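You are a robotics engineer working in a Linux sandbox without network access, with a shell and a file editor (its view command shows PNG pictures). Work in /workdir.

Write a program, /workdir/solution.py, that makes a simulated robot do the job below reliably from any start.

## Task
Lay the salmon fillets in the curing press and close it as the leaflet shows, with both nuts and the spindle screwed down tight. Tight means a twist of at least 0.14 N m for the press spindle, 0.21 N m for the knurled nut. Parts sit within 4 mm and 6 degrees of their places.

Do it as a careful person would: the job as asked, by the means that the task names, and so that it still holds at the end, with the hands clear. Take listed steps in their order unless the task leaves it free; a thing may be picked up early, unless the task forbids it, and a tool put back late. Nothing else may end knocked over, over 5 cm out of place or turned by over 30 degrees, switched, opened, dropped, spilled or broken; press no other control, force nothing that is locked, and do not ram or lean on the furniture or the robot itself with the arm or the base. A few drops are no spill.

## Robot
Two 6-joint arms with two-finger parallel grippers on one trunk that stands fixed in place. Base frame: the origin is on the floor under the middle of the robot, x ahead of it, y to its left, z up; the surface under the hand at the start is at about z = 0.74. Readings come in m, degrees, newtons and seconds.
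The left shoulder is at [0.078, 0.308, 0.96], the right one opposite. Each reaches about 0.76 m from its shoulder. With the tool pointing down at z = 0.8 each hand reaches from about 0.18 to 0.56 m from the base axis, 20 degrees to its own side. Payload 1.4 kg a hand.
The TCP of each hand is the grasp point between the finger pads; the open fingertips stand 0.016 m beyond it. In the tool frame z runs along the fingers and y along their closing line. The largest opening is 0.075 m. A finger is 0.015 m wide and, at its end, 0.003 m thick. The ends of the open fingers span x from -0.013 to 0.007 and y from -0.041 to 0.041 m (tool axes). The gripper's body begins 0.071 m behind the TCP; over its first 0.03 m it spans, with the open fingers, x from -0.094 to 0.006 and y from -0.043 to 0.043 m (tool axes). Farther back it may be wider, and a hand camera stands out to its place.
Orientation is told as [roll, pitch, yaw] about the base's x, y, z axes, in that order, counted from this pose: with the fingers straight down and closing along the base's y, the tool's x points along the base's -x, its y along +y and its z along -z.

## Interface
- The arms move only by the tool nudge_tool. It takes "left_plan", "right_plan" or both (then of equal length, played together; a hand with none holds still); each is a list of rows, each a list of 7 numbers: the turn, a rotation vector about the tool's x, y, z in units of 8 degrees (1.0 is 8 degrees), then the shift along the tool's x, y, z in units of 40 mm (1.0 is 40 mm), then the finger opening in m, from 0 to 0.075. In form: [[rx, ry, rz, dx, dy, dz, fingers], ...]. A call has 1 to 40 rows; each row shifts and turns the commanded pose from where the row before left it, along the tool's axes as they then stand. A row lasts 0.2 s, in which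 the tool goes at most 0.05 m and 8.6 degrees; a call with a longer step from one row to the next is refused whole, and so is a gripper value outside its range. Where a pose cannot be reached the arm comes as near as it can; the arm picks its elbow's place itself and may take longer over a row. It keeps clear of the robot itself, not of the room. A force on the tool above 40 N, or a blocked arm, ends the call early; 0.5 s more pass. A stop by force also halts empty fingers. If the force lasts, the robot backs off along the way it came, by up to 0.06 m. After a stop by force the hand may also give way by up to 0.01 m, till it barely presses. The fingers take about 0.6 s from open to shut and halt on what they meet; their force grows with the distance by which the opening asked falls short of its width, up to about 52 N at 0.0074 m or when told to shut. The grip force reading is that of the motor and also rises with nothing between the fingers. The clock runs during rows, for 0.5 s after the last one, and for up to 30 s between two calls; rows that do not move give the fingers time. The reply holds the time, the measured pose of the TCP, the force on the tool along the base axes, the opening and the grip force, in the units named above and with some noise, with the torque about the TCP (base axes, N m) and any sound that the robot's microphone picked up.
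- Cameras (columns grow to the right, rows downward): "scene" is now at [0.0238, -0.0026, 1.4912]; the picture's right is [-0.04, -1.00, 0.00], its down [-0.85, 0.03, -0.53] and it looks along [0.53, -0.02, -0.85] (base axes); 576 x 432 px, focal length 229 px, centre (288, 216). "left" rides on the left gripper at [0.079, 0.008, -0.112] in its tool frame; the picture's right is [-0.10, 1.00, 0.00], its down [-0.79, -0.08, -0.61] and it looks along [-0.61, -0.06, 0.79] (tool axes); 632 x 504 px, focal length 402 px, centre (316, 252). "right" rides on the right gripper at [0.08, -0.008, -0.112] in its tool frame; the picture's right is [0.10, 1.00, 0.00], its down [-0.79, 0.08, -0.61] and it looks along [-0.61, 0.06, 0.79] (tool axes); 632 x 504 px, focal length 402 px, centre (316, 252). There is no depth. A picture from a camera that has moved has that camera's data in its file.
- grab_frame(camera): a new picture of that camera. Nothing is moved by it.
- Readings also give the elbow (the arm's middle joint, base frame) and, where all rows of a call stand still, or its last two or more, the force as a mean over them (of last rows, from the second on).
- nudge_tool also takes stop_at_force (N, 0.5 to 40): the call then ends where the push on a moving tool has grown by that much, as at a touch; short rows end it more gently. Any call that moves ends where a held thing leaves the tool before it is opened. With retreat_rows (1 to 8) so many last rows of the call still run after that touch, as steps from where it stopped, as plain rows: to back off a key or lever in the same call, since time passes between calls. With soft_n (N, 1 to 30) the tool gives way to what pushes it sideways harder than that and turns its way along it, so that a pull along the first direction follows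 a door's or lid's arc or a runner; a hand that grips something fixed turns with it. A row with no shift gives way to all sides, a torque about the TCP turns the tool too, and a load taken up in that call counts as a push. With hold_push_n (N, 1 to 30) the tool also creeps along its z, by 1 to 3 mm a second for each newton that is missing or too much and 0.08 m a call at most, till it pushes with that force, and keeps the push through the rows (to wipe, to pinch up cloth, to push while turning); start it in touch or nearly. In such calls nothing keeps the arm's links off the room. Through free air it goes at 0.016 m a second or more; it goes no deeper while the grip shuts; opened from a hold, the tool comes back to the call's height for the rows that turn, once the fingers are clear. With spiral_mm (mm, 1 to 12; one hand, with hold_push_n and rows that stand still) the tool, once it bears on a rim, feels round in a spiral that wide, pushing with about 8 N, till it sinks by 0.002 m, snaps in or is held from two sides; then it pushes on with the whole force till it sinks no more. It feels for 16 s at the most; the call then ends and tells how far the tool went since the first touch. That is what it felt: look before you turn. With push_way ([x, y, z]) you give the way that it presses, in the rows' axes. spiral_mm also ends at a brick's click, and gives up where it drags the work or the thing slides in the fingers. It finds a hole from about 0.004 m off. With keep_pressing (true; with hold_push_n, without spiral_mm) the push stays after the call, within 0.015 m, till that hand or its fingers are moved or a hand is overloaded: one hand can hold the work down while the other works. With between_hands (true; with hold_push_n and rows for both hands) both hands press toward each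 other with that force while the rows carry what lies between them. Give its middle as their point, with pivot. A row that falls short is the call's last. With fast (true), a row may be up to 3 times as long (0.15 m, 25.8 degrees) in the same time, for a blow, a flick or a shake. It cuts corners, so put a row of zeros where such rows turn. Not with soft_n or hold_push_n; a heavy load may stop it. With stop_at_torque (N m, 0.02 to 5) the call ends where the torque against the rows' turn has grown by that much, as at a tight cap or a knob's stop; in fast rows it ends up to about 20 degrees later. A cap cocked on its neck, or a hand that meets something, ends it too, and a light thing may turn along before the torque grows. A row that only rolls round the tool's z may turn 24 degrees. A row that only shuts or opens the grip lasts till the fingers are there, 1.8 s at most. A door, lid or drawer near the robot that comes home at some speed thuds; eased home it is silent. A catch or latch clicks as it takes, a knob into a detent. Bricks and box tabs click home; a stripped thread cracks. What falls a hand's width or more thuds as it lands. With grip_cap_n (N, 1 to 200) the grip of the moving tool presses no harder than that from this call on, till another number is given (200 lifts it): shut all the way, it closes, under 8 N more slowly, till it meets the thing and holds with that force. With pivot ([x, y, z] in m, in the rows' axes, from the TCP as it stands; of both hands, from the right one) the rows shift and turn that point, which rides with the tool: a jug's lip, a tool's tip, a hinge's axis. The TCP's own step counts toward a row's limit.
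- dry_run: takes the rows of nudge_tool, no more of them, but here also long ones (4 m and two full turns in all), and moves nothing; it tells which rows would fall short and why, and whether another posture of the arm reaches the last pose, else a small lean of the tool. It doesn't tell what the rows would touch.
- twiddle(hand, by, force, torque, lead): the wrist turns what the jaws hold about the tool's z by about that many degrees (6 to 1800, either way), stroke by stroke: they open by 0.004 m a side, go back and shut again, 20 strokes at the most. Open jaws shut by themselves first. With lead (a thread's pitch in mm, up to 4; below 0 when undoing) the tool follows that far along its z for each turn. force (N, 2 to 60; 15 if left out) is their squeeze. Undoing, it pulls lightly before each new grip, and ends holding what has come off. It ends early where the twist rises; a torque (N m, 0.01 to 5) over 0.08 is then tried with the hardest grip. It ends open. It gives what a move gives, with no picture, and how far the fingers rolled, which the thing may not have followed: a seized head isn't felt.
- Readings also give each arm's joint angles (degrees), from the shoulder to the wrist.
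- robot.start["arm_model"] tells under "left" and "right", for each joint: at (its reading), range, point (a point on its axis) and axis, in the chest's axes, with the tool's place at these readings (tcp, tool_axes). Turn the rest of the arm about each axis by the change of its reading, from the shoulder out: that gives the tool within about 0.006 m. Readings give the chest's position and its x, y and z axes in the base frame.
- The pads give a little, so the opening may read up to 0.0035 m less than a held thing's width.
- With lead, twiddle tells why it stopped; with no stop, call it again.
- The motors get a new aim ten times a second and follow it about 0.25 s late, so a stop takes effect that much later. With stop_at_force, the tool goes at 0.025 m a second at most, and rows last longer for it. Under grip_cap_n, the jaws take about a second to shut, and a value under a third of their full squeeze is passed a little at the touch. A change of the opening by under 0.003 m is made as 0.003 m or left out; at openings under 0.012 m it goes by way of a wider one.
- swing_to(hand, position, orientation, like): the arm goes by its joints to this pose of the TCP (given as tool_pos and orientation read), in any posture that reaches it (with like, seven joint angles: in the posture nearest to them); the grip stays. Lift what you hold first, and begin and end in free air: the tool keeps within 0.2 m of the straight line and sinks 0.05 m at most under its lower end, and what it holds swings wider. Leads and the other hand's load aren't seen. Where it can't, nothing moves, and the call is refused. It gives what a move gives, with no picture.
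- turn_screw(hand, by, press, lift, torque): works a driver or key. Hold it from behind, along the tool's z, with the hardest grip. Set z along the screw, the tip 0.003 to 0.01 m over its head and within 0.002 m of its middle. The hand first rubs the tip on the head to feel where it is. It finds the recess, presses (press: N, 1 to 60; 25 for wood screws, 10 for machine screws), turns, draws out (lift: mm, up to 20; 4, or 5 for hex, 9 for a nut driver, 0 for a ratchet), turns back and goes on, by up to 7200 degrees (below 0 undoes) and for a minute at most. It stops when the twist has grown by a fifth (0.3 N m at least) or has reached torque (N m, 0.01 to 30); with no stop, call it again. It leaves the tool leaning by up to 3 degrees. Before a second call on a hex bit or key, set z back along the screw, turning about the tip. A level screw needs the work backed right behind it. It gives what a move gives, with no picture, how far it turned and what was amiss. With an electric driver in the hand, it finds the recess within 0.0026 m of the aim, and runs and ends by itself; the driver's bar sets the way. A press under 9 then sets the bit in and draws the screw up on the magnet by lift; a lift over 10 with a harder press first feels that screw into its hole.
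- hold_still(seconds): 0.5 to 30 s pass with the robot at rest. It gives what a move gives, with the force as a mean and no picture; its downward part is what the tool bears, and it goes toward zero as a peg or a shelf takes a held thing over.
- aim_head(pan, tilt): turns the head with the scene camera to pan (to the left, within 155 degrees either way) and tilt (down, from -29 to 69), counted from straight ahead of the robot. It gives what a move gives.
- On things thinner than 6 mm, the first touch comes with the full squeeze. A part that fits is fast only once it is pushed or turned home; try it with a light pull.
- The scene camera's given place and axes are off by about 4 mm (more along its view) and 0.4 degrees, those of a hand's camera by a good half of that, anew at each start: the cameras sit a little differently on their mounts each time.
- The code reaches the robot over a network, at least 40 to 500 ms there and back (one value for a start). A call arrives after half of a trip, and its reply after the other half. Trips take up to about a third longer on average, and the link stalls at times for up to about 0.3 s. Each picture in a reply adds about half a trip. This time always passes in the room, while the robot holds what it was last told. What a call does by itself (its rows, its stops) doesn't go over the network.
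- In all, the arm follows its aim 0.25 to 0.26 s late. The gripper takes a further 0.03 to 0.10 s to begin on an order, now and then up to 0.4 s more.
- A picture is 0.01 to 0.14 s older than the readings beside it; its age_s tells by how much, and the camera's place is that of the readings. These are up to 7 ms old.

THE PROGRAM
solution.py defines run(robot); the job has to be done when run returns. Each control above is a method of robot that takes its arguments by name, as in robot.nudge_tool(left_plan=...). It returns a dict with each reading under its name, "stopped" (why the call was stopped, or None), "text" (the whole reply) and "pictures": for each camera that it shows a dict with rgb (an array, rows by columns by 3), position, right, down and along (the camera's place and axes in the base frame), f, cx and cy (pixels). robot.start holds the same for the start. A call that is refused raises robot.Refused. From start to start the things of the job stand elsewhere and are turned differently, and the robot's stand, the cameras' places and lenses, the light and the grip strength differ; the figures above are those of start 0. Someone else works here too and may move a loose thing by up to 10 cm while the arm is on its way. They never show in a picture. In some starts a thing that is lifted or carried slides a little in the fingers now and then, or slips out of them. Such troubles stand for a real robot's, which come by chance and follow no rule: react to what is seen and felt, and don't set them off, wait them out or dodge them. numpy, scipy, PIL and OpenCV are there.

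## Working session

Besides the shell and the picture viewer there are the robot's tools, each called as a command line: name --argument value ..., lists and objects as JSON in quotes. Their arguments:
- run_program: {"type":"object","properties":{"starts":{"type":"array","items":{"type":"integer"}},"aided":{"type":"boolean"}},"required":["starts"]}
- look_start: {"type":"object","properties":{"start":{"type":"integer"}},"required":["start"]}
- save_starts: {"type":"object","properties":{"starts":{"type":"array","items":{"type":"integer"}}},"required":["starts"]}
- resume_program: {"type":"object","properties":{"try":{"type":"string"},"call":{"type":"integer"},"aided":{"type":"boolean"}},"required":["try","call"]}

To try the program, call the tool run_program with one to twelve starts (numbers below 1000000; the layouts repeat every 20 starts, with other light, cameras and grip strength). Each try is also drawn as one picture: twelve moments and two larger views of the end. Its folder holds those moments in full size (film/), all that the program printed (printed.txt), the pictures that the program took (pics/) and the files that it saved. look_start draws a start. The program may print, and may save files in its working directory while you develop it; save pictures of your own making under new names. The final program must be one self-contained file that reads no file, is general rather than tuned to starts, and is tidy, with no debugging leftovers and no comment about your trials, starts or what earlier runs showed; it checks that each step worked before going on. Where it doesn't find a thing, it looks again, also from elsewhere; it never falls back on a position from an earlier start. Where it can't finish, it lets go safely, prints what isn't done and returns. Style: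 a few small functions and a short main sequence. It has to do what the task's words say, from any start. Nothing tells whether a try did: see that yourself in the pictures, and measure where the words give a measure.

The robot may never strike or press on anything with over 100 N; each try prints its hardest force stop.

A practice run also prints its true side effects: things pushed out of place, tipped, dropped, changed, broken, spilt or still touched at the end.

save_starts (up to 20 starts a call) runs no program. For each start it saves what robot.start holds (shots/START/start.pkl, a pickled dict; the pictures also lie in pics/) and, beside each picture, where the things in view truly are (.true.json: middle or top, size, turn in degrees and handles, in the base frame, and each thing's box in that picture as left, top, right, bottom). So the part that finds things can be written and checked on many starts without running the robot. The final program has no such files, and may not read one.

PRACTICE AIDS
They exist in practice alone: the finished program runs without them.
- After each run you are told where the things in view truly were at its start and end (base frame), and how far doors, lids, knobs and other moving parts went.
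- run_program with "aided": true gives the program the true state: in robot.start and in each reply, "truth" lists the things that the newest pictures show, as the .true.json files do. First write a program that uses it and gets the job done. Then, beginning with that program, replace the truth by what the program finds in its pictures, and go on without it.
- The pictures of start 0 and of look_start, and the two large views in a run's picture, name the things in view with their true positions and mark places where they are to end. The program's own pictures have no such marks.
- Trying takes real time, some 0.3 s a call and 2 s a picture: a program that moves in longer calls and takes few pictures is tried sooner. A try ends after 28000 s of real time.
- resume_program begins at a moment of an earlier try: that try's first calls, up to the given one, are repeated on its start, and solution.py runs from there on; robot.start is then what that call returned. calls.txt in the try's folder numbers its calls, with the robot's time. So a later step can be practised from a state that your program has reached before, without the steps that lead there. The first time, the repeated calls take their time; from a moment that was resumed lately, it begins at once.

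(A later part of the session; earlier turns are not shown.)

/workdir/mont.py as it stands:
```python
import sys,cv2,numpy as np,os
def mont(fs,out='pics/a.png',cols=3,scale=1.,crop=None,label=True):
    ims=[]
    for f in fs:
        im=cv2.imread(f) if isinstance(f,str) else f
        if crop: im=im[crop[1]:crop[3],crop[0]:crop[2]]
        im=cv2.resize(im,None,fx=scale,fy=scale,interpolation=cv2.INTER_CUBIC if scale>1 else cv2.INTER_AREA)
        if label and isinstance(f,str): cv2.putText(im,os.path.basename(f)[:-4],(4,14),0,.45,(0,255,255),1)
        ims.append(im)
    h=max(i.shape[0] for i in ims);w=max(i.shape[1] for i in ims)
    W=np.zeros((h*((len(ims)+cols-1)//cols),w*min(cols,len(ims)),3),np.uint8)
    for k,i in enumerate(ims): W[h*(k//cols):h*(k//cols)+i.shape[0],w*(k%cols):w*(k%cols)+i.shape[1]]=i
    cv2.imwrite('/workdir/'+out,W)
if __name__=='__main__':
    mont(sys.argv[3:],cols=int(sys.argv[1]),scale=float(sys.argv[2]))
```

```bash
cd /workdir && cat src/c_arm.py src/d_world.py
```

```text
# ---------------------------------------------------------------- the arms

JOINT_RANGE = np.array([[-148, -88, 2, -88, 2, -118.], [66, 118, 154, 88, 178, 118.]])
MOUNTS = {'left': twist([.08, .0089, -.1116, -.4961, -.5473, 1.6017]),
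          'right': twist([.0798, -.0078, -.1115, -.5331, -.4835, 1.4154])}
OPEN = .075
FINGER_Z = np.array([16, 12, 6, 0, -8, -20, -32, -44, -56, -71.])
FINGER_THICK = np.array([2.75, 3.5, 4.5, 5.6, 6.9, 11.2, 16.3, 21.2, 25.8, 30])
FINGER_BACK = np.array([-3, -7.6, -13.4, -18.5, -25.5, -36.3, -47.5, -58, -72, -92])
HAND = [skin_of(piece.size, 1) for piece in (slab(104, 100, -240, -62, '', x=-44), slab(95, 36, -130, -95, '', x=47))]


def finger(width, side):
    """The four corners of each section of a finger, in the tool's frame."""
    inner = .15 + np.maximum(0, -FINGER_Z) * .065
    corners = ((6.8, FINGER_THICK), (6.8, inner), (FINGER_BACK, inner), (FINGER_BACK, .7 * inner + .3 * FINGER_THICK))
    return np.stack([np.c_[x + 0 * y, side * (y + 500 * width), FINGER_Z] for x, y in corners], 1) / 1000


class Chain:
    """An arm's kinematics, with the errors between what its motors read and where its hand is:
    joint offsets, sag under its weight, a shift of the hand, a turn of the whole arm, and a rest that fades as it moves.
    The shift mostly makes up for what the wrist's offsets do to the fingertips of a hand that points down."""
    REST = spread(.7, .17)
    SIGMA = np.r_[np.radians([.7, .7, .7, 4, 3, 3.5]), np.radians([.1, .15, .7, 1]), spread(4, .6), REST]

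    def __init__(self, name, belief):
        belief.add(self, self.SIGMA)
        link = np.diag(self.SIGMA)
        self.belief, self.name, self.side, self.white = belief, name, 1 if name == 'left' else -1, None
        link[10:13, 3:5] = self.SIGMA[3:5] * np.array([(.23, -.06), (0, -.18 * self.side), (-.04, -.02)])
        belief.cov[np.ix_(self.at, self.at)] = link @ link.T
        self.error, self.mount = np.zeros(len(self.SIGMA)), MOUNTS[name]
        self.shoulder = np.array([.06, .3 * self.side, .96])
        self.q, self.width = np.zeros(6), OPEN

    def links(self, q):
        s = self.side
        steps = (shift(*self.shoulder) @ spin('z', -s * q[0]), shift(.02) @ spin('y', q[1]),
                 shift(z=.264) @ spin('y', q[2] - 90), shift(.245, 0, .06) @ spin('y', q[3] - 90),
                 shift(z=-.074) @ spin('x', s * (q[4] - 90)), spin('z', s * q[5]), shift(-.044, 0, -.1663) @ DOWNWARD)
        return np.array(list(itertools.accumulate(steps, np.matmul)))

    def axes(self, links):
        """Each joint's motion as a twist about the origin, in columns."""
        a = links[range(6), :3, [2, 1, 1, 1, 0, 2]] * np.array([-1, 1, 1, 1, 1, 1])[:, None]
        a[[0, 4, 5]] *= self.side
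        return np.c_[np.cross(links[:6, :3, 3], a), a].T

    def solve(self, T):
        """The joint angles that read as T, and the reach to spare."""
        wrist = apply(T, [-.044, 0, -.1663]) - self.shoulder
        azimuth = heading(wrist)
        M = spin('z', -azimuth) @ T @ DOWNWARD
        pitch, yaw, roll = np.arctan2(M[0, 2], M[2, 2]), -np.arcsin(M[1, 2]), np.arctan2(M[1, 0], M[1, 1])
        out, up = norm(wrist[:2]) - .02 + .074 * np.sin(pitch), wrist[2] + .074 * np.cos(pitch)
        upper, fore, span = .264, np.hypot(.245, .06), np.hypot(out, up)
        bend = np.arccos(np.clip((span ** 2 - upper ** 2 - fore ** 2) / (2 * upper * fore), -1, 1))
        q1 = np.arctan2(out, up) - np.arctan2(fore * np.sin(bend), upper + fore * np.cos(bend))
        q2 = bend + np.arctan2(.06, .245)
        q = np.degrees([0, q1, q2, pitch + np.pi - q1 - q2, np.pi / 2 + self.side * yaw, self.side * roll])
        q[0] = -self.side * azimuth
        return q, upper + fore - span

    def weight(self, links, axes):
        """The torque of the arm's weight on the shoulder, elbow and first two wrist joints."""
        p = links[:, :3, 3]
        centres = np.array([(p[1] + p[2]) / 2, (p[2] + p[3]) / 2, (p[3] + p[4]) / 2, p[4] * .55 + p[6] * .45])
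        forces = np.outer([1.3, 1, .45, 1.1], -9.8 * UP)
        loads = np.cumsum(np.c_[forces, np.cross(centres, forces)][::-1], 0)[::-1]
        return (axes[:, 1:5].T * loads).sum(1)

    def shifting(self, axes):
        """The joints' errors that shift the hand, and the share of the shift that they give:
        less than all of it where the arm is so stretched that they would have to be large."""
        turns = solve(axes, np.r_[self.error[10:13], 0, 0, 0])
        share = 1 / max(1, abs(turns).max() / .15)
        return share * turns, share

    def slack(self, q):
        links = self.links(q)
        axes = self.axes(links)
        return np.degrees(self.error[:6] + np.r_[0, self.error[6:10] * self.weight(links, axes), 0] + self.shifting(axes)[0])

    def stance(self):
        return shift(*self.shoulder) @ twist(np.r_[0, 0, 0, self.error[13:16]]) @ shift(*-self.shoulder)

    def true_pose(self, q):
        return self.stance() @ self.links(q + self.slack(q))[6] @ twist(self.error[16:])

    def joints(self, T):
        """The readings at which the tool truly is at T, or None if it cannot get there."""
        true, spare = self.solve(inv(self.stance()) @ T @ twist(-self.error[16:]))
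        q = true - np.degrees(self.error[:6])
        if spare < .002 or (q < JOINT_RANGE[0] - 8).any() or (q > JOINT_RANGE[1] + 8).any():
            return None
        for _ in range(6):
            before, q = q, true - self.slack(q)
            if abs(q - before).max() < .3:
                break
        return q if q[2] > 22 and (q > JOINT_RANGE[0] + 2).all() and (q < JOINT_RANGE[1] - 2).all() else None

    @property
    def tool(self):
        return self.true_pose(self.q)

    pose = tool

    @property
    def camera(self):
        return self.tool @ self.mount

    def take_place(self, told):
        self.q = self.solve(told @ inv(MOUNTS[self.name]))[0]

    def sensitivity(self):
        links = self.links(self.q + self.slack(self.q))
        axes, share = self.axes(links), self.shifting(self.axes(self.links(self.q)))[1]
        whole = adjoint(shift(*self.shoulder)) * np.repeat([share ** 2, 1], 3)
        return np.c_[axes, axes[:, 1:5] * self.weight(links, axes), whole, adjoint(self.tool)]

    def fade(self, travel):
        """Lets the rest fade over so many degrees of travel. It is less sure where the shift is cut short."""
        keep, share = np.exp(-travel / 40), self.shifting(self.axes(self.links(self.q)))[1]
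        self.error[16:] *= keep
        self.belief.loosen(self.at[16:], self.REST + spread(250 * (1 - share) * norm(self.error[10:13]), 0), keep)

    def correct(self, step):
        self.error += step

    def shake(self, times):
        """Adds to the doubt of where the hand is just now."""
        self.belief.cov[self.at[16:], self.at[16:]] += (times * self.REST) ** 2

    def mask_hand(self, view):
        bodies = [np.vstack(pair) for side in ENDS for f in [finger(self.width, side)] for pair in zip(f, f[1:])]
        if view.owner is self:
            half = max(.046, self.width / 2 + .03)
            bodies.append([(.006, side * half, z) for side in ENDS for z in (-.0615, -.13)])
        else:
            bodies += HAND
        for body in bodies:
            points = apply(inv(view.owner.camera) @ self.tool, body)
            if points[:, 2].min() > .015:
                view.cover(points)

    def find_mount(self, view):
        """Where the camera truly sits, from the open fingers in its picture."""
        lines = [line for side in ENDS for f in [finger(OPEN, side)] for line in (f[:-1, 0], f[1:-2, 2], f[0, :2])]
        points = np.array([a + (b - a) * t for line in lines for a, b in zip(line, line[1:]) for t in np.arange(.06, 1, .125)])
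        along = np.repeat([(b - a) / norm(b - a) for line in lines for a, b in zip(line, line[1:])], 8, 0)
        C = inv(MOUNTS[self.name])
        k = view.pixels(apply(C, points))[:, 1] < 365
        A = adjoint(MOUNTS[self.name])
        fit = view.fit(points[k], along[k], C, A @ np.diag(spread(2.2, .1) ** 2) @ A.T)
        self.mount = inv(C @ twist(fit.error))
        return fit.share


# ---------------------------------------------------------------- finding and following the parts

# Mean and spread of log(R/G), log(B/G) and log(G), counted from the table's grey.
COLOURS = {
    'table': ((0, -.01, -.1), (.03, .05, .3)), 'wood': ((.19, -.34, 0), (.05, .09, .35)),
    'blue': ((-.27, .6, -.5), (.15, .25, .5)), 'white': ((.015, -.07, .38), (.04, .05, .16)),
    'salmon': ((.7, -.78, -.35), (.2, .22, .4)), 'yellow': ((.1, -.8, .25), (.06, .25, .22)),
    'green': ((-.14, -.63, .2), (.09, .2, .45)), 'linen': ((.06, -.16, .15), (.04, .05, .17)),
    'red': ((.95, -.1, -.8), (.3, .2, .5)), 'black': ((0, -.05, -1.4), (.1, .12, .45)),
    'brass': ((.3, -1.05, -.35), (.12, .3, .45)), 'steel': ((.05, -.11, -.35), (.04, .07, .3))}
# For outlines that are easily mistaken: shares of their colour, and the factors on the fit that go with these.
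CREDITS = {SPINDLE: ((.25, .6), (.4, 1)), FILLET: ((.02, .1), (.4, 1))}
SLOPES = np.array([(s * np.cos(a), s * np.sin(a)) for s in np.arange(0, .45, .03) for a in np.arange(24) * np.pi / 12])


def slides(thing, share):
    """How a thing that fits badly may have moved: by a step along itself, give or take some mm and degrees."""
    likely = {(0, 3, 6): True, (0, 7, 18): thing.held or thing.kind in (BASE, SPINDLE), (0, 20, 8): thing.kind is BEAM,
              (0, 10, 40): thing.held and share < .5, (0, 25, 40): thing.kind is BASE and share < .45}
    loose_beam = thing.kind is BEAM and (thing.held or not thing.carrier)
    likely.update({(end * step, 5, 2): loose_beam for step in np.arange(.014, .08, .014) for end in ENDS})
    return [slide for slide in likely if likely[slide]]


class World:
    """The parts as far as they are known, and a grid of places on the table."""

    def __init__(self):
        self.belief, self.things, self.rim = Belief(), [], None
        self.grid = np.array([(x, y, TABLE) for x in np.arange(.2, .92, .004) for y in np.arange(-.7, .7, .004)])

    def of(self, kind):
        return [thing for thing in self.things if thing.kind is kind]

    def add(self, kind):
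        thing = Thing(kind)
        self.belief.add(thing, np.ones(6))
        return thing

    def forget(self, thing):
        self.things = [other for other in self.things if other is not thing]

    def find_table(self, view):
        """Cuts the grid down to the table's top."""
        grey = view.sample(self.tint(view, 'table'), view.project(self.grid)) > .5
        grey = cv2.erode(grey.reshape(len(np.unique(self.grid[:, 0])), -1).astype(np.uint8), np.ones((3, 3)))
        _, labels, stats, _ = cv2.connectedComponentsWithStats(grey)
        large = 1 + np.flatnonzero(stats[1:, cv2.CC_STAT_AREA] > .1 * stats[1:, cv2.CC_STAT_AREA].max())
        box = cv2.boxPoints(cv2.minAreaRect(cv2.findNonZero(np.isin(labels, large).astype(np.uint8))))
        self.grid = self.grid[cv2.fillConvexPoly(0 * grey, box.round().astype(np.int32), 1).ravel() > 0]
        self.rim = cv2.convexHull(np.float32(self.grid[:, :2]))

    def ground(self, points, without=None):
        """The height of whatever lies topmost at these places."""
        z = np.full(len(points), TABLE)
        for thing in self.things:
            if thing is not without and not thing.held and thing.kind.bears and lean(thing.pose) < 5:
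                local = apply(inv(thing.pose), points)
                for x, y, a, b, _, _, top in thing.kind.solids[thing.kind.solids[:, 2:4].min(1) > .015]:
                    inside = (abs(local[:, 0] - x) < a) & (abs(local[:, 1] - y) < b)
                    z[inside] = np.maximum(z[inside], thing.pose[2, 3] + top)
        return z

    def rested(self, thing, T):
        """The pose that the thing takes when it is let down at T, and whether the ground there is uneven."""
        if thing.kind.radius > .08:
            return T, False
        if lean(rest := thing.kind.rest_like(T)):
            middle, rest = [UP * thing.kind.body[5:].mean()], spin('z', bearing(T) - bearing(rest)) @ rest
            return shift(*(apply(T, middle) - apply(rest, middle))[0, :2], *self.ground(apply(T, middle), thing)) @ rest, False
        foot = apply(level(T, 0), skin_of(thing.kind.body * [1, 1, 1, 1, 1, 0, 0], .003))
        ground = self.ground(foot, thing)
        heights = (ground - SLOPES @ (foot - T[:3, 3])[:, :2].T).max(1)
        best = np.argmin(heights + .002 * norm(SLOPES, axis=1))
        tipped = twist([0, 0, 0, SLOPES[best, 1], -SLOPES[best, 0], 0])
        return shift(T[0, 3], T[1, 3], heights[best]) @ tipped @ spin('z', heading(T[:3, 0])), np.ptp(ground) > .003

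    def lay(self, thing, T, mm, degrees):
        """Takes the thing to be lying at about T."""
        pose, uneven = self.rested(thing, T)
        z, tilt = (1.5, 6) if uneven else (1, 2) if lean(T) > 45 else (.5 if pose[2, 3] > TABLE + .002 else .2, .25)
        self.hand_over(thing, None, pose, spread((mm, mm, z), (tilt, tilt, degrees)))
        if thing.kind is SPINDLE:
            self.belief.cov[thing.at[5], thing.at[5]] = .1

    def hand_over(self, thing, carrier, pose, sigma):
        """The thing is now at this pose, give or take sigma along the room's axes, and moves with the carrier."""
        thing.place, thing.carrier = inv(carrier.pose) @ pose if carrier else pose, carrier
        self.belief.reset(thing, sigma, pose[:3, :3].T)

    def attach(self, thing, arm, site):
        """The thing is now between the fingers, which draw the site to their middle and mostly square it up."""
        held = inv(arm.tool) @ thing.pose @ site
        turn = np.r_[0, 0, 0, np.cross(held[:3, 1], [0, 1, 0])]
        middle = shift(held[0, 3], 0, held[2, 3])
        self.hand_over(thing, arm, arm.tool @ middle @ twist(turn) @ frame(held[:3, :3]) @ inv(site), spread(.5, .6))
        self.unsettle(thing, 1 + 15 * norm(turn), 5 if thing.kind is SPINDLE else 1.5)
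        askew = .6 * adjoint(inv(thing.place) @ middle) @ turn
        self.belief.cov[np.ix_(thing.at, thing.at)] += np.outer(askew, askew)
        self.belief.widen(thing, spread(0, (0, 0, 15 * (thing.kind is SPINDLE))))

    def unrest(self, thing, mm, degrees):
        """The covariance of a slide and turn: about the pads if the thing is held, else on its ground."""
        if thing.held:
            A, rock = adjoint(inv(thing.place) @ shift(z=.008)), .8 if thing.kind is SPINDLE else .25
            sigma = spread((mm, mm / 4, mm), np.array([rock, 1, rock]) * degrees)
        else:
            A = adjoint(frame(thing.pose[:3, :3].T, UP * thing.kind.body[5:].mean() * sideways(thing.pose)))
            tip = .4 * (thing.kind in SITES and apply(thing.pose, thing.kind.skin)[:, 2].min() > TABLE + .002)
            sigma = spread((mm, mm, mm * tip), np.array([tip, tip, 1]) * degrees / max(1, thing.kind.radius / .06))
        return A @ np.diag(sigma ** 2) @ A.T

    def unsettle(self, thing, mm, degrees):
        self.belief.cov[np.ix_(thing.at, thing.at)] += self.unrest(thing, mm, degrees)

    def coupling(self, observer, thing):
        """How the thing's pose, counted from a camera's bearer or from another thing, depends on the state."""
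        H = np.zeros((6, len(self.belief.cov)))
        A = adjoint(inv(thing.pose))
        H[:, thing.at] = np.eye(6)
        H[:, observer.at] -= A @ observer.sensitivity()
        if thing.carrier:
            H[:, thing.carrier.at] += A @ thing.carrier.sensitivity()
        return H

    def tint(self, view, colour):
        """Each pixel's likelihood of having that colour."""
        if view.tints is None:
            shade = np.log(cv2.GaussianBlur(view.rgb, (0, 0), .5).astype(np.float32) + 8)
            shade = shade @ np.float32([[1, 0, 0], [-1, -1, 1], [0, 1, 0]])
            bare = self.grid[::23][(abs(self.grid[::23, :2] - [.56, 0]) < [.24, .45]).all(1)]
            bare = bare[view.visible(bare, self.things)]
            if view.owner.white is None or len(bare) > 250:
                view.owner.white = np.median(view.sample(shade, view.project(bare)), 0)
            odds = {name: (1 + (((shade - view.owner.white - np.float32(mean)) / np.float32(sd)) ** 2).sum(2) / 6) ** -5
                    for name, (mean, sd) in COLOURS.items()}
            total = sum(odds.values()) + .003
            view.tints = {name: p / total for name, p in odds.items()}
        return sum(view.tints[name] for name in colour.split())

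    def credit(self, view, thing):
        """A factor on the thing's fit, by how much of its colour the picture has where it should show."""
        points = apply(thing.pose, thing.kind.core)
        points = points[view.visible(points, [other for other in self.things if other is not thing])]
        if thing.kind not in CREDITS or len(points) < 15:
            return 1
        return np.interp(view.sample(self.tint(view, thing.kind.colour), view.project(points)).mean(), *CREDITS[thing.kind])

    def clashes(self, thing):
        """Whether the thing, as it is believed to lie, would be well inside others."""
        skin = apply(thing.pose, thing.kind.skin)
        depths = [other.kind.distance(apply(inv(other.pose), skin)) for other in self.things
                  if other is not thing and other.kind not in (LEAFLET, BLOCK)]
        return (np.min(depths or [0], 0) < -.003).mean() > .1

    def match(self, view, thing, outline, doubt=0):
        """Fits the thing's outline in the view. Gives how well it fits and the update called for,
        which is no surer than the model is true, least of all along the line of sight."""
        H, C = self.coupling(view.owner, thing), inv(view.owner.camera) @ thing.pose
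        fit = view.fit(*outline, C, H @ self.belief.cov @ H.T + np.diag(spread(.1, .05) ** 2) + doubt)
        ray = np.r_[inv(C)[:3, 3] / norm(C[:3, 3]), 0, 0, 0]
        floor = (thing.kind.rough / 1500) ** 2 * (np.diag(np.repeat([1, thing.kind.radius ** -2], 3)) + 36 * np.outer(ray, ray))
        weight = inv(np.eye(6) / view.trust(thing, len(outline[0])) + fit.info @ floor)
        return fit.share, (H, weight @ fit.info, weight @ fit.evidence)

    def measure(self, view, thing, least=.55):
        """Updates the belief from the thing's outline. Gives how well that fits, or None if it is hidden.
        The thing, or the camera, is taken to have slid only where that fits clearly better."""
        outline, place = view.outline(thing, self.things), thing.place
        count, moved, slid = len(outline[0]), place, (0, 0)
        if count < 10:
            return None
        share, update = self.match(view, thing, outline)
        needed = max(share + .03 + thing.kind.rough / 8 + 1 / count ** .5, .62)
        for along, *slide in slides(thing, share):
            thing.place = place @ shift(along)
            if needed < .95 and len((outline := view.outline(thing, self.things))[0]) > max(40, .7 * count):
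                if (other := self.match(view, thing, outline, self.unrest(thing, *slide)))[0] > needed:
                    (share, update), moved, slid, needed = other, thing.place, slide, other[0] + .05
        thing.place = moved
        share *= self.credit(view, thing)
        if share > least:
            self.unsettle(thing, *slid)
            if slid[0] and not thing.held:
                view.owner.shake(3)
            self.belief.fuse(*update)
        return share

    def review(self, view):
        """Measures the things in view, the plainest first. Gives how well each fits."""
        counts = {thing: len(view.outline(thing, self.things)[0]) / thing.kind.rough ** .5 for thing in self.things}
        shares = {thing: self.measure(view, thing) for thing in sorted(counts, key=counts.get)[::-1] if counts[thing]}
        return {thing: share for thing, share in shares.items() if share is not None}

    def places(self, view, thing, near):
        """Poses at which the picture has the thing's colour and not round it, best first."""
        kind = thing.kind
        grid = self.grid if near is None else self.grid[norm(self.grid[:, :2] - near[:2], axis=1) < .14]
        grid = np.c_[grid[:, :2], self.ground(grid, thing)][::1 + 2 * (kind.radius > .08)]
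        tint = view.blank(self.tint(view, kind.colour), [
            t for t in self.things if t is not thing and (t.kind.colour in kind.colour or t.kind is LEAFLET)])
        x, y, a, b, r, z0, z1 = kind.body
        z, gap = (z0 + z1) / 2, .005 + .4 * (z1 - z0)
        ring = skin_of((x, y, a + gap, b + gap, r + gap, z, z), a / 3)
        ring = np.unique(ring[kind.distance(ring) > .9 * gap], axis=0)
        found, stances = [], kind.stances(thing.fallen)
        for T in stances:
            def seen(spots, points):
                return view.sample(tint, view.project(spots[:, None] + apply(T, points))).mean(1)
            spots = grid[seen(grid, kind.core[:6]) > .15]
            score = seen(spots, kind.core) - seen(spots, ring)
            for _ in range(1 + 6 // len(stances)):
                if score.max(initial=0) > .12:
                    spot = spots[score.argmax()]
                    found.append((score.max(), shift(*spot) @ T))
                    score[norm(spots - spot, axis=1) < .012] = 0
        found.sort(key=lambda item: -item[0])
        return [item for item in found if item[0] > .5 * found[0][0]][:60 if kind is SPINDLE or thing.fallen and kind.tumbles else 7]

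    def find(self, view, thing, near=None, least=0):
        """Searches the picture for a good fit of the thing, anywhere or near a place."""
        before, trials = (thing.place, self.belief.cov.copy()), []
        least = max(least, .4 if isinstance(view.owner, Head) else .68)
        for score, T in self.places(view, thing, near):
            self.lay(thing, T, 4, 5)
            outline = view.outline(thing, self.things)
            share, update = self.match(view, thing, outline) if len(outline[0]) >= 10 else (0, None)
            if share > least and score + 1.5 * share > 1.2 and not (thing.kind is SPINDLE and self.clashes(thing)):
                trials.append(((score + 1.5 * share - 1) * len(outline[0]) ** .5, T, update))
        if not trials:
            thing.place, self.belief.cov = before
            return False
        _, T, update = max(trials, key=lambda trial: trial[0])
        self.lay(thing, T, 30, 10)
        self.belief.fuse(*update)
        self.unsettle(thing, 700 * norm(T[:3, 3] - view.owner.camera[:3, 3]) / view.f, 2)
        self.things += [thing] * (thing not in self.things)
        return True
```

```bash
cd /workdir && cat src/e_move.py src/g_cell.py src/i_screw.py
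```

```text
# ---------------------------------------------------------------- moving the arms

class Arm(Chain):
    """An arm that goes to true poses. Its joints stick, so the aim leads each moving joint by its play.
    Rows give only changes, so where the aim stands is learnt from where the arm comes to rest."""
    PLAY = np.array([.06, .26, .15, .55, .48, .46])
    LARGE = np.array([1, 1, 1, 0, 0, 0])

    def __init__(self, robot, name, belief):
        super().__init__(name, belief)
        self.robot, self.opening, self.other, self.ahead, self.failed = robot, OPEN, None, [], []
        self.load = self.grip = self.origin = None
        self.home = hand_pose((.22, .48 * self.side, 1.03), 48 * self.side, 10)
        self.sample = robot.start['pictures'][name]
        self.read(robot.start)
        self.aim, self.gain, self.touching = self.q, 1, False

    @property
    def holding(self):
        return self.width > min(.003, .4 * self.grip.width)

    def read(self, reply):
        R = Rotation.from_euler('xyz', reply[f'{self.name}_orientation'], degrees=True).as_matrix()
        self.q = self.solve(frame(R, reply[f'{self.name}_tool_pos']) @ DOWNWARD)[0]
        self.width = reply[f'{self.name}_width']
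        self.force, self.torque = (np.array(reply[f'{self.name}_{key}']) for key in ('force', 'wrist_torque'))

    def rows(self, aims):
        poses = [self.links(q)[6] for q in (self.aim, *aims)]
        for A, B in zip(poses, poses[1:]):
            x = untwist(inv(A) @ B)
            steps = [A, *between(A, B, 1 + int(max(norm(x[:3]) / .048, np.degrees(norm(x[3:])) / 8.4)))]
            for x in (untwist(inv(a) @ b) for a, b in zip(steps, steps[1:])):
                yield np.r_[np.degrees(x[3:]) / 8, x[:3] / .04, self.opening].tolist()

    def send(self, aims, **options):
        """Plays joint aims as rows. Gives why they were stopped, if they were."""
        before, rows = self.q, list(self.rows(aims))
        for first in range(0, len(rows), 40):
            try:
                reply = self.robot.nudge_tool(**{f'{self.name}_plan': rows[first:first + 40]}, **options)
            except self.robot.Refused as refusal:
                reply = dict(self.robot.hold_still(seconds=.5), stopped=str(refusal))
            if stopped := reply['stopped'] or 'short by' in reply['text'] and 'a row fell short':
                break
        self.read(reply)
        self.aim, self.gain = (self.q, 1) if stopped else (aims[-1], self.gain)
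        self.fade(norm(self.q - before))
        return stopped

    def paced(self, path, step, degrees):
        """Joint aims from here along a path, a step or so many degrees apart."""
        fine, cost = [self.q], [0]
        for goal in path:
            for q in np.linspace(fine[-1], goal, 2 + int(abs(goal - fine[-1]).max() / 3))[1:]:
                x = untwist(inv(self.links(fine[-1])[6]) @ self.links(q)[6])
                cost.append(cost[-1] + max(norm(x[:3]) / step, np.degrees(norm(x[3:])) / degrees, 1e-6))
                fine.append(q)
        marks = np.linspace(0, cost[-1], int(cost[-1]) + 2)[1:]
        aims, lead, last = [], np.zeros(6), self.q
        for q in np.transpose([np.interp(marks, cost, column) for column in np.transpose(fine)]):
            moved = abs(q - last) > .05
            lead, last = np.where(moved, np.sign(q - last) * self.PLAY, lead), np.where(moved, q, last)
            aims.append(q + lead)
        return aims

    def follow(self, path, step, touch=False, rest=3, degrees=7, **options):
        """Goes along a path of joint angles and comes to rest, in free air or in touch with something,
        which bends the arm."""
        aims = self.paced(path, step, degrees)
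        stopped = self.send(aims + aims[-1:] * rest, **options)
        if touch or self.touching:
            self.shake(1.5)
        self.touching = touch
        if stopped:
            self.failed += path[-1:] * ('left the tool' not in stopped)
            raise Trouble(f'the {self.name} arm was stopped: {stopped}')
        if rest and not touch:
            lag = path[-1] - self.q
            self.aim = self.aim - lag + (1 - self.gain) * np.clip(lag, -self.PLAY - .2, self.PLAY + .2)
            self.gain = max(.15, self.gain / (1 + self.gain))

    def travel(self, legs, opening):
        """Follows the legs of a route; the fingers take their new opening once the first is done."""
        for path, step in legs:
            if path:
                self.follow(path, step, rest=3 * (path[-1] is legs[-1][0][-1]))
            self.opening = opening

    def line(self, *goals):
        """The joint angles along straight lines through these poses."""
        path = [self.joints(T) for A, B in zip((self.tool, *goals), goals) for x in [untwist(inv(A) @ B)]
                for T in between(A, B, 1 + int(max(norm(x[:3]) / .01, norm(x[3:]) / .1)))]
        if path[-1] is None:
            raise Trouble(f'the {self.name} arm cannot reach that far')
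        return [q for q in path if q is not None]

    def glide(self, goal, step=.01, touch=False):
        self.follow(self.line(goal), step, touch)

    def slope(self, points):
        """How points of the hand move with the joints (m per degree), in rows of three."""
        return np.transpose([apply(self.true_pose(self.q + turn) - self.true_pose(self.q - turn), points).ravel()
                             for turn in np.eye(6) / 2])

    def creep(self, point, moves):
        """Shifts a point of the hand, in touch, through small offsets with the large joints alone, which stick least."""
        steps = np.linalg.pinv(self.slope([point]) * self.LARGE, 1e-3)
        self.follow([self.q + steps @ move for move in moves], .003, True)

    def miss(self, goal, points):
        """How far points of the hand are from where they are with the tool at the goal; height counts half."""
        return (apply(goal, points) - apply(self.tool, points)) * [1, 1, .5]

    def trim(self, goal, points, within):
        """Works the miss off by small steps, with the wrist only while the hand's bearing is wrong."""
        for tries in range(4):
            miss, J = self.miss(goal, points), self.slope(points) * np.tile([1, 1, .5], len(points))[:, None]
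            large, whole = (solve(K.T @ K + 1e-8 * np.eye(6), K.T @ miss.ravel()) for K in (J * self.LARGE, J))
            left = norm(miss - (J @ large).reshape(-1, 3), axis=1).max()
            if left > within * (1 + .5 * tries) and tries < 3:
                self.follow(self.line(goal) if abs(whole).max() > 2 else [self.q + whole], .01)
            elif norm((J @ large).reshape(-1, 3).mean(0)) > within * (.9 + .15 * tries):
                self.follow([self.q + large], .01)
            else:
                return

    def jaws(self, opening, **options):
        self.opening = float(min(opening, OPEN))
        self.send([self.aim] * 2, **options)

    def shut(self, **options):
        """Shuts the fingers and waits until they rest."""
        for _ in range(6):
            before = self.width
            self.jaws(0, **options)
            if before - self.width < .001:
                return

    def let_go(self, opening):
        """Opens; in touch the aim is first taken back to where the arm is, so that it does not spring."""
        if self.touching:
            self.send([self.q] * 2)
        self.jaws(opening)

    def view(self):
        view = View(self.robot.grab_frame(camera=self.name)['pictures'][self.name], self)
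        self.mask_hand(view)
        self.other.mask_hand(view)
        return view


# ---------------------------------------------------------------- looking

STOCK = (BASE, LEAFLET, DISH, BOARD, PLATE, RACK, BEAM, BLOCK, FILLET, FILLET, LEMON, LEMON, CUCUMBER, CUCUMBER,
         COLLAR, COLLAR, NUT, NUT, SPINDLE, SACHET, CAP)


def viewpoint(arm, target, distance, tilt, roll=0., above=18., aside=0.):
    """The pose from which the hand camera sees the target so many degrees above its picture's middle."""
    angle = np.radians(38 - above)
    seen = arm.mount[:3, 3] + distance * np.array([-np.sin(angle), 0, np.cos(angle)])
    for more in range(0, 40, 3):
        T = hand_pose((0, 0, 0), heading(np.subtract(target, arm.shoulder)) + aside, tilt + more, roll)
        T = shift(*np.subtract(target, apply(T, seen))) @ T
        if strain(arm.joints(T)) < 1.5:
            break
    return T


def doubt_after(world, arm, q, thing):
    """How unsure (mm) the thing's pose would still be after a picture taken at these joint angles.
    Over the table's level that pose counts from the base."""
    eye, base = copy.copy(arm), world.of(BASE)[0]
    eye.q, eye.width = q, OPEN
    sight = Sight(arm.sample, eye)
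    eye.mask_hand(sight)
    arm.other.mask_hand(sight)
    info, known = sight.promise(thing, world.things), world.belief.cov[np.ix_(thing.at, thing.at)]
    if thing.pose[2, 3] > TABLE + .02:
        A, H = adjoint(inv(thing.pose) @ base.pose), world.coupling(base, thing)
        unsure = A @ inv(sight.promise(base, world.things) + np.diag(spread(1.2, .4) ** -2)) @ A.T
        info, known = solve(np.eye(6) + info @ unsure, info), H @ world.belief.cov @ H.T
    cov = inv(info + inv(known + np.diag(spread(.7, .7) ** 2)))
    return 1000 * np.sqrt(np.diag(cov) @ np.repeat([1, thing.kind.radius ** 2 / 3], 3))


def way_to_view(world, arm, thing):
    """The route to the clear pose from which the arm's camera tells most about the thing, if there is one."""
    space, target = Space(world, arm, beside=True), apply(thing.pose, thing.kind.box[0])
    for distances, asides in ((.2, .26, .33, .4), (0, -35, 35)), ((.26, .4, .48, .56), (0, -35, 35, -70, 70)):
        views = []
        for distance, tilt, roll, aside in itertools.product(distances, (0, 25, 45), (0, -60, 60), asides):
            T = viewpoint(arm, target, distance + thing.kind.radius / 2, tilt, roll, 13, aside)
            if (q := arm.joints(T)) is not None and q[2] < 145 and (cost := space.crowding(q, OPEN)) < .7:
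                views.append((cost + strain(q) / 4 + abs(q - arm.q).max() / 300 + doubt_after(world, arm, q, thing), T))
        for _, T in sorted(views, key=lambda view: view[0])[:15]:
            with contextlib.suppress(Trouble):
                return route(world, arm, T, OPEN)


class Cell:
    """The robot and what it knows."""

    def __init__(self, robot):
        self.robot, self.world = robot, World()
        self.head = Head(self.world.belief)
        self.arms = [Arm(robot, name, self.world.belief) for name in ('left', 'right')]
        self.arms[0].other, self.arms[1].other = self.arms[::-1]
        self.stock = [self.world.add(kind) for kind in STOCK]
        self.base, self.out, self.last = self.stock[0], self.arms[0], None

    def move(self, arm, goal, opening):
        """Takes an arm to a pose; where no way has room to spare, a close one does."""
        for margin, bend in itertools.product((1, .2), ((0, 0, 0), (-25, 0, 25), (-25, 20, 5), (-20, 0, 0))):
            with contextlib.suppress(Trouble):
                legs = route(self.world, arm, goal, opening, margin, bend)
                break
        else:
            arm.failed += [q for q in [arm.joints(goal)] if q is not None]
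            raise Trouble(f'the {arm.name} arm has no clear way')
        arm.travel(legs, opening)

    def park(self, arm, alone=False):
        """Takes an arm home; if it cannot get there, the other goes first."""
        try:
            if norm(arm.tool[:3, 3] - arm.home[:3, 3]) > .05:
                self.move(arm, arm.home, arm.opening)
        except Trouble:
            if alone:
                raise
            self.park(arm.other, True)
            self.park(arm, True)

    def clear(self):
        for arm in sorted(self.arms, key=lambda arm: arm is self.out):
            self.park(arm)

    def go(self, arm, goal, opening=OPEN):
        """Brings one arm to a pose, with the other out of its way. A hand with a load stays shut."""
        self.park(arm.other)
        self.out = arm
        self.move(arm, goal, arm.opening if arm.load else opening)

    def watch(self, arm, thing):
        """Brings an empty hand to where it sees the thing well, if there is such a place."""
        if way := way_to_view(self.world, arm, thing):
            arm.travel(way, OPEN)

    def search(self, view):
        for thing in self.stock:
            if thing not in self.world.things:
                self.world.find(view, thing)
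        for spindle, block in itertools.product(self.world.of(SPINDLE), self.world.of(BLOCK)):
            stands = lean(spindle.pose) < 20 and spindle.pose[2, 3] < TABLE + .01
            if stands and norm((spindle.pose - block.pose)[:2, 3]) > .012:
                self.world.lay(block, shift(*spindle.pose[:2, 3], TABLE), 3, 15)

    def overview(self):
        self.clear()
        return View(self.robot.grab_frame(camera='scene')['pictures']['scene'], self.head)

    def scan(self, arm, *view):
        """Searches from a viewpoint, if the arm can get there."""
        with contextlib.suppress(Trouble):
            self.go(arm, viewpoint(arm, *view))
            self.look(arm)
            self.search(self.last)

    def locate(self, kind, near):
        """The loose thing of that kind that is nearest to a place. If none is known, it is looked for from all sides."""
        def loose():
            return [thing for thing in self.world.of(kind) if not thing.carrier]
        if not loose():
            self.search(self.overview())
        for (x, y), arm in itertools.product(((.5, .05), (.42, .35), (.36, .05), (.68, .3), (.68, 0)), self.arms):
            if not loose():
                self.scan(arm, (x, y * arm.side, TABLE), .4, 10)
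        if not loose():
            raise Trouble(f'the {kind.name} was not found')
        return min(loose(), key=lambda thing: norm(thing.pose[:3, 3] - near))

    def look(self, arm, sought=None):
        """Takes a picture with the hand and brings the belief up to date; a loose part that has left its place
        is sought round it. Gives how well each thing fits."""
        view = self.last = arm.view()
        shares = self.world.review(view)
        for thing, share in shares.items():
            if not thing.carrier and thing.kind in SITES and share < (.55 if thing is sought else .3):
                plain = thing is sought or len(view.outline(thing, self.world.things)[0]) > 50
                if plain and self.world.find(view, thing, thing.pose[:3, 3]):
                    shares[thing] = 1
        return shares

    def survey(self):
        """Finds all parts from above, then learns each arm's errors from views of the press."""
        for arm in self.arms:
            for turn in (0, -25, 25):
                arm.follow([arm.joints(hand_pose((.55, .3 * arm.side, 1.1), turn, 60))], .04)
                if arm.find_mount(View(self.robot.grab_frame(camera=arm.name)['pictures'][arm.name], arm)) > .7:
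                    break
            arm.follow([arm.joints(arm.home)], .04)
        self.robot.aim_head(pan=0, tilt=54)
        view = self.overview()
        self.world.find_table(view)
        self.search(view)
        middle = apply(self.locate(BASE, np.zeros(3)).pose, [0, 0, .03])
        for arm in self.arms:
            self.go(arm, viewpoint(arm, middle, .4, 15))
            doubt = self.world.belief.cov.copy()
            self.world.measure(arm.view(), self.base, .3)
            self.world.belief.cov = doubt
            self.look(arm)
            for target in ((middle, .36, 22, 60), (middle, .36, 22, -60), ((.44, .32 * arm.side, .75), .4, 6, 0, 14),
                           ((.68, .25 * arm.side, .75), .44, 20)):
                self.scan(arm, *target)


# ---------------------------------------------------------------- screwing

# A thread's travel and pitch, and the squeeze with which it is turned.
THREADS = {NUT: (.0068, .00125, 28), SPINDLE: (.0205, .004, 17)}
# The twist that the joints' friction may add to a reading.
FRICTION = .16


def swing(arm, axis, tool, start, end, touch):
    """Swings the hand about a vertical axis. Gives whether the pads have slipped on the way."""
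    path = [arm.joints(axis @ spin('z', a) @ tool) for a in np.linspace(start, end, 2 + int(abs(end - start) / 4))]
    try:
        arm.follow([q for q in path if q is not None] or [arm.q], .03, touch, 2 if touch else 3, 6 if touch else 8)
    except Trouble as trouble:
        if arm.load or 'left the tool' not in str(trouble):
            raise
        return True


def start_thread(cell, arm, seat):
    """Sets a nut on its stud and turns it on, until it withstands a light pull."""
    thing = arm.load
    for aside in DITHER:
        feel(cell, arm, lambda: seat(0), [0, 0, 0], aside, .004)
        axis = level(thing.pose, thing.pose[2, 3])
        swing(arm, shift(z=-.002) @ axis, inv(axis) @ arm.tool, 0, -55, True)
        arm.creep(thing.place[:3, 3], [(0, 0, .005)])
        cell.world.unsettle(cell.base, 1, 1)
        check_hold(cell, arm, True)
        if (thing.pose - seat(0))[2, 3] < .0015:
            return arm.creep(thing.place[:3, 3], [(0, 0, -.001)])
    raise Trouble(f'the {thing.kind.name} does not catch its thread')


def widest_sweep(world, arms, thing, axis, travel):
    """The grip that can swing farthest round a screw, now and once that has sunk: the grip and its two end angles."""
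    _, site, width, depth, _ = SITES[thing.kind][0]
    best = (0, None)
    for arm, tilt in itertools.product(arms, range(0, 61, 10)):
        space, tool = Space(world, arm, thing), site @ grip_at(depth, tilt, 0)

        def clear(T):
            q = arm.joints(T)
            return strain(q) < 1.5 and space.clearances(q, width + .014).min() > 1.2
        good = [all(clear(shift(.003, 0, z) @ axis @ spin('z', a) @ tool) for z in (.015, -travel)) for a in range(0, 360, 10)]
        runs = [list(run) for ok, run in itertools.groupby(range(-360, 360, 10), lambda a: good[a // 10]) if ok]
        for run in runs:
            if (worth := min(run[-1] - run[0], 200) - tilt / 3) > best[0]:
                best = worth, (Grip(0, arm, site, tool, width, depth, opening=width + .014), run[-1], run[0])
    if best[1] is None:
        raise Trouble(f'the {thing.kind.name} cannot be turned')
    return best[1]


def stroke(arm, axis, grip, angles, squeeze, limit):
    """Grips a screw, swings on through the angles until the twist passes the limit or the pads slip,
    lets go and swings back. Gives the twist that was felt last and the angle turned."""
    arm.jaws(0, grip_cap_n=squeeze)
    try:
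        if not grip.fits(arm.width):
            raise Trouble('the fingers have missed the screw')
        for a, b in zip(angles, angles[1:]):
            slipped = swing(arm, axis, grip.tool, a, b, True)
            felt = (arm.torque + np.cross((arm.tool - axis)[:3, 3], arm.force))[2]
            if slipped or felt > limit:
                break
    finally:
        arm.let_go(grip.opening)
    b += wrap(heading((inv(axis) @ arm.tool @ inv(grip.tool))[:3, 0]) - b)
    swing(arm, axis, grip.tool, b, angles[0], False)
    return felt, angles[0] - b


def tighten(cell, task):
    """Turns a screw down. The squeeze sets the twist at which the pads slip on it,
    so it is tight when it has stopped sinking and that twist is felt."""
    thing, world = task.thing, cell.world
    travel, pitch, squeeze = THREADS[thing.kind]

    def axis():
        return shift(z=(thing.pose - task.goal())[2, 3]) @ task.goal()

    def height():
        world.belief.widen(thing, spread((0, 0, 1), (0, 0, 10)))
        world.unsettle(cell.base, .5, .5)
        cell.look(arm)
        return (thing.pose - task.goal())[2, 3]
    grip, start, end = widest_sweep(world, cell.arms, thing, axis(), max(0, travel + (axis() - task.goal())[2, 3]))
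    arm, limit, firm = grip.arm, task.torque + FRICTION, 0
    approach(cell, arm, thing, inv(thing.pose) @ axis() @ spin('z', start) @ grip.tool, grip.opening)
    z = height()
    for _ in range(8 + round(2 * travel / pitch * 360 / (start - end))):
        arm.trim(axis() @ spin('z', start) @ grip.tool, FINGERTIPS, .0018)
        near = z + travel < pitch * (start - end) / 360 + .001
        felt, turned = stroke(arm, axis(), grip, np.linspace(start, end, 2 + near * (start - end) // 40), squeeze, limit)
        thing.place = thing.place @ spin('z', -turned * (felt < limit))
        before, z = z, height()
        still = z < -travel / 2 and before - z < .0003 + .3 * pitch * turned / 360
        firm = firm + (felt > limit) if still else 0
        if firm == 2:
            return rise(arm)
        squeeze *= 1.1 if still and felt < limit else 1
    raise Trouble(f'the {thing.kind.name} does not get tight')
```

```bash
cd /workdir && cat dev.py | head -80; cat st.sh ev.sh lg.sh m.sh; ./lg.sh 33 2 500 545
```

```text
# ======================= DEV HARNESS (not part of the final program)
import copyreg, pickle, os, time, traceback, glob, sys, types
np.set_printoptions(precision=1, suppress=True, linewidth=200)
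KINDS = {k.name: k for k in list(globals().values()) if isinstance(k, Kind)}
class _Save(pickle.Pickler):
    def persistent_id(s, o):
        if isinstance(o, Kind): return ('kind', o.name)
        if isinstance(o, Spy): return ('robot', 0)
        if isinstance(o, Sight): return ('none', 0)
        if isinstance(o, type) and globals().get(o.__name__) is o and o.__module__ == Kind.__module__: return ('class', o.__name__)
class _Load(pickle.Unpickler):
    def persistent_load(s, p): return {'kind': lambda n: KINDS[n], 'robot': lambda n: SPY, 'none': lambda n: None, 'class': lambda n: globals()[n]}[p[0]](p[1])
SPY = None
def log(*a):
    with open('log.txt', 'a') as f: print(f'[{SPY.calls:3d} {SPY.time:6.1f}]', *a, file=f)
class Spy:
    def __init__(s, r): s.r, s.calls, s.time, s.start, s.Refused, s.truth, s.reply, s.n = r, 0, r.start.get('time', 0), r.start, r.Refused, None, r.start, 0
    def __getattr__(s, name):
        def call(**kw):
            s.calls += 1
            r = getattr(s.r, name)(**kw); s.time = r.get('time', s.time); s.truth = r.get('truth') if name == 'grab_frame' else s.truth
            if name != 'grab_frame': s.reply = r
            for x in r.get('truth') or []:
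                if x['name'] == 'press base':
                    now = (*x['centre'], x['yaw'])
                    if s.__dict__.get('was', now) != now: log('   BASE MOVED', name, now)
                    s.was = now
            with open('calls_full.txt', 'a') as f: print(s.calls, name, {k: (len(v) if k.endswith('plan') else v) for k, v in kw.items()}, '\n   ', r['text'].replace('\n', ' | ')[:1500], file=f)
            extra = [l for l in r['text'].split('\n') if not l.startswith(('time', 'left_', 'right_', 'chest', 'head', 'left joints', 'right joints', 'stops so far'))] if name != 'grab_frame' else []
            if extra: log('   !', name, ' | '.join(extra)[:300])
            return r
        return call
def short(t): return t.kind.name.replace('press ', '').replace(' slice', '').split()[-1][:6]
def verr(cell, t):
    """error against the truth, relative to the base, mm"""
    T = SPY.truth or []; out = ''
    for x in T:
        if x['name'] == 'press base': cell.tbase = x
    if not hasattr(cell, 'tbase'): return ''
    b = cell.tbase; B = shift(b['centre'][0], b['centre'][1], TABLE) @ spin('z', b['yaw']); E = cell.base.pose
    if (B[:3, 0] @ E[:3, 0]) < 0: B = B @ spin('z', 180)
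    c = apply(B @ inv(E) @ t.pose, [0, 0, t.kind.solids[:, 6].max() / 2]); d = [(c - x['centre'], x) for x in T if x['name'] == t.kind.name]
    if not d: return ''
    e, x = min(d, key=lambda a: norm(a[0]))
    return f"err{(e * 1000).round(0)} tilt {lean(t.pose):.0f}/{x['tilt']}"
FOCUS = [None]
_look = Cell.look
def look(cell, arm, sought=None):
    t0 = time.process_time(); r = _look(cell, arm, sought); v = cell.last; SPY.n += 1
    im = cv2.resize(v.rgb[..., ::-1], None, fx=2, fy=2, interpolation=cv2.INTER_CUBIC)
    for t in cell.world.things:
        for u in v.project(apply(t.pose, v.outline(t, cell.world.things)[0])):
            cv2.circle(im, tuple(int(a) for a in np.round(u * 2 + .5)), 1, (0, 255, 0) if r.get(t, 0) > .55 else (0, 0, 255), -1)
    cv2.imwrite(f'd{SPY.calls:04d}.jpg', im)
    f = arm.load or arm.other.load or sought or FOCUS[0]
    log('look', arm.name[0], f'{time.process_time() - t0:.1f}s', f'w{arm.width * 1000:.1f}', *([short(f), f'{r.get(f, -1):.2f}', verr(cell, f)] if f else []),
        *(['inhand', f.place[:3, 3] * 1000] if f and f.held else []), *(['off', offset(TASK[0], f)] if f and TASK[0] and TASK[0].kind is f.kind and offset(TASK[0], f) else []), '| low:', *[f'{short(t)}{s:.1f}' for t, s in r.items() if s < .55])
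    return r
Cell.look = look
_trim = Arm.trim
def trim(arm, goal, points, within):
    m = lambda: f"{arm.miss(goal, points).mean(0) * 1000 * [1, 1, 2]}{norm(arm.miss(goal, points), axis=1).max() * 1000:.1f}"
    c = SPY.calls; a = m(); _trim(arm, goal, points, within)
    if SPY.calls > c: log('trim', a, '->', m(), SPY.calls - c, 'calls')
Arm.trim = trim
_take = take
def take(cell, thing, grip):
    FOCUS[0] = thing; G = inv(grip.site) @ grip.tool
    log('TAKE', short(thing), thing.pose[:3, 3] * 1000, grip.arm.name, 'ROUGH' * (grip.final is None), f'cost {grip.cost:.1f} w{grip.width * 1000:.0f} lean {lean(thing.pose):.0f} tilt {np.degrees(np.arctan2(-G[2, 0], -G[2, 2])):.0f} swing {np.degrees(np.arcsin(G[0, 1])):.0f} open {grip.opening * 1000:.0f} at', grip.site[:3, 3] * 1000)
    return _take(cell, thing, grip)
_creep = Arm.creep
def creep(arm, point, moves):
    a = apply(arm.tool, point); f = arm.force; _creep(arm, point, moves)
    log('creep', np.array(moves[-1]) * 1000, 'went', (apply(arm.tool, point) - a) * 1000, 'F', f, '->', arm.force)
Arm.creep = creep
_follow = Arm.follow
def follow(arm, path, step, touch=False, rest=3, degrees=7, **options):
    g = arm.gain; _follow(arm, path, step, touch, rest, degrees, **options)
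#!/bin/bash
# st.sh RUN [starts]: troubles by start
r=$(printf %03d $1); shift
for d in $(if [ $# = 0 ]; then ls -dv runs/${r}_start*; else for s in $@; do echo runs/${r}_start$s; done; fi); do echo "== ${d#runs/} $(tail -1 $d/log.txt | cut -c1-40) takes $(grep -ac TAKE $d/log.txt) pulls $(grep -ac PULL $d/log.txt)"; grep -a -E "PRINT|Error" $d/log.txt | grep -a -v -E "PRINT (Stopped|The press)" | sed -E 's/^\[ *([0-9]+) [^]]*\] PRINT [^:]*: the /\1 /' | cut -c1-95 | awk '{c=$1; $1=""; if(!($0 in n)){o[++k]=$0; f[$0]=c}; n[$0]++} END{for(i=1;i<=k;i++) printf " %s:%s%s;", f[o[i]], o[i], (n[o[i]]>1?" x" n[o[i]]:""); if(k) print ""}'; done
#!/bin/bash
# ev.sh run start [from to]: events in one line
awk -v a=${3:-0} -v b=${4:-99999} '{n=$0; sub(/^\[ */,"",n); split(n,x," "); if (x[1]+0>=a && x[1]+0<=b) print}' runs/$(printf %03d $1)_start$2/log.txt | grep -a -E "TAKE|PULL|SPOT|PRINT|RESULT|UPSET|REFOUND|Error" | sed -E -e 's/^\[ *([0-9]+) +[0-9.]+\]/\1/' -e 's/TAKE (...)[a-z]* \[[^]]*\] (.)[a-z]* (R?)(OUGH)? cost ([0-9]+)[.0-9]* (w[0-9]+) lean ([0-9]+) tilt ([-0-9]+) swing ([-0-9]+).*/\1 \2\3 \6 l\7 t\8 s\9/' -e 's/ s-?0$//' -e 's/PULL (...).*/PULL \1/' -e 's/^[0-9]+ SPOT.*lean /> /' -e 's/PRINT [^:]*: the /! /' -e 's/(press|knurled|thrust|salmon) [a-z]+ ?//' -e 's/err\[[^]]*\]//' -e 's/ +/ /g' | awk '{k=$0; sub(/^[0-9]+ /,"",k); if(k==p){n++}else{if(n>1)printf " x%d",n; printf "%s%s",(NR>1?"; ":""),$0; n=1}; p=k} END{if(n>1)printf " x%d",n; print ""}'
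#!/bin/bash
# lg.sh run start from to
awk -v a=$3 -v b=$4 '{n=$0; sub(/^\[ */,"",n); split(n,x," "); if (x[1]+0>=a && x[1]+0<=b) print}' /workdir/runs/$(printf %03d $1)_start$2/log.txt | sed -E -e 's/^\[ *([0-9]+) +[0-9.]+\]/\1/' -e 's/look (.) [0-9.]+s/\1/' -e 's/ \| low:$//' -e 's/\[ +/[/g' -e 's/ +/ /g' -e 's/\.( |\])/\1/g' | cut -c1-170
#!/bin/bash
# m.sh cols scale run:n ...
python3 - "$@" <<'P'
import sys; sys.path.insert(0,'/workdir')
from mont import mont
import cv2,glob
ims=[]
for a in sys.argv[3:]:
    p=a.split(':'); f=glob.glob(f'/workdir/runs/{int(p[0]):03d}_start{p[1]}/d{int(p[2]):04d}.jpg')[0]; im=cv2.imread(f)
    if len(p)>3:
        x,y,w,h=map(int,p[3].split(',')); im=im[y:y+h,x:x+w]
    im=cv2.resize(im,None,fx=float(sys.argv[2]),fy=float(sys.argv[2]),interpolation=cv2.INTER_AREA)
    cv2.putText(im,':'.join(p[1:3]),(4,16),0,.55,(0,255,255),1); ims.append(im)
mont(ims,cols=int(sys.argv[1]))
P
501 trim [-1.3 0.3 -1.7]1.7 -> [-1.5 0.8 -1.1]1.8 2 calls
504 l w74.5 cucumb 0.95 err[1 -1 -0] tilt 0/0 off [-0.8 -1.5 -0 ] turn -0.1 lean 0.3
505 view r cucumb dist 0.22 az -151 el 48 3s
508 r w75.1 cucumb 0.97 err[0 -0 -0] tilt 0/0 off [-0.7 -1.1 0.1] turn -0.1 lean 0.4
508 SEATED cucumb [-0.7 -1.1 0.1] turn -0.1 lean 0.4
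509 SNAP 3 cucumber slice
509 view r lemon dist 0.22 az -146 el 66 1s
513 r w75.1 lemon 0.96 err[1 -1 0] tilt 1/0
513 TAKE lemon [416.6 -307.1 748.5] right cost 0.4 w42 lean 1 tilt 10 swing 0 open 55 at [0 0 6.5]
515 r w54.0 lemon 0.84 err[1 -1 0] tilt 1/0
517 r w54.0 lemon 0.83 err[1 -1 0] tilt 1/0
522 r w36.2 lemon 0.66 err[8 0 -9] tilt 13/0 inhand [-4.2 0.6 27.8] | low: dish0.5
522 PRINT lemon slice: the right arm has no clear way
524 r w36.2 lemon 0.76 err[9 -0 -10] tilt 14/0 inhand [-4.6 0.7 28.7]
525 r w36.2 lemon 0.79 err[8 0 -10] tilt 13/0 inhand [-4.7 0.7 29.1]
525 SPOT [335 -52.4 740 ] 42 lean 0 4s
529 r w36.2 lemon 0.74 err[3 3 -11] tilt 0/13 inhand [-5 0.7 29.4]
533 view r lemon dist 0.22 az -138 el 66 1s
535 r w75.1 lemon 0.63 err[0 -0 -0] tilt 0/0
535 TAKE lemon [332.6 -55.2 740 ] right cost 0.5 w42 lean 0 tilt 20 swing 0 open 55 at [0 0 6.5]
537 r w54.0 lemon 0.45 err[0 -0 -0] tilt 0/0 | low: lemon0.4
537 PRINT lemon slice: the lemon slice is not where it was
537 view r lemon dist 0.22 az 153 el 48 2s
541 r w75.1 lemon 0.91 err[2 -1 -0] tilt 0/0
541 TAKE lemon [509.3 -506 740.2] right cost 0.7 w42 lean 0 tilt 20 swing 0 open 55 at [0 0 6.5]
543 r w54.0 lemon 0.98 err[2 -1 -0] tilt 0/0
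545 r w54.0 lemon 0.84 err[2 -1 -0] tilt 0/0
```

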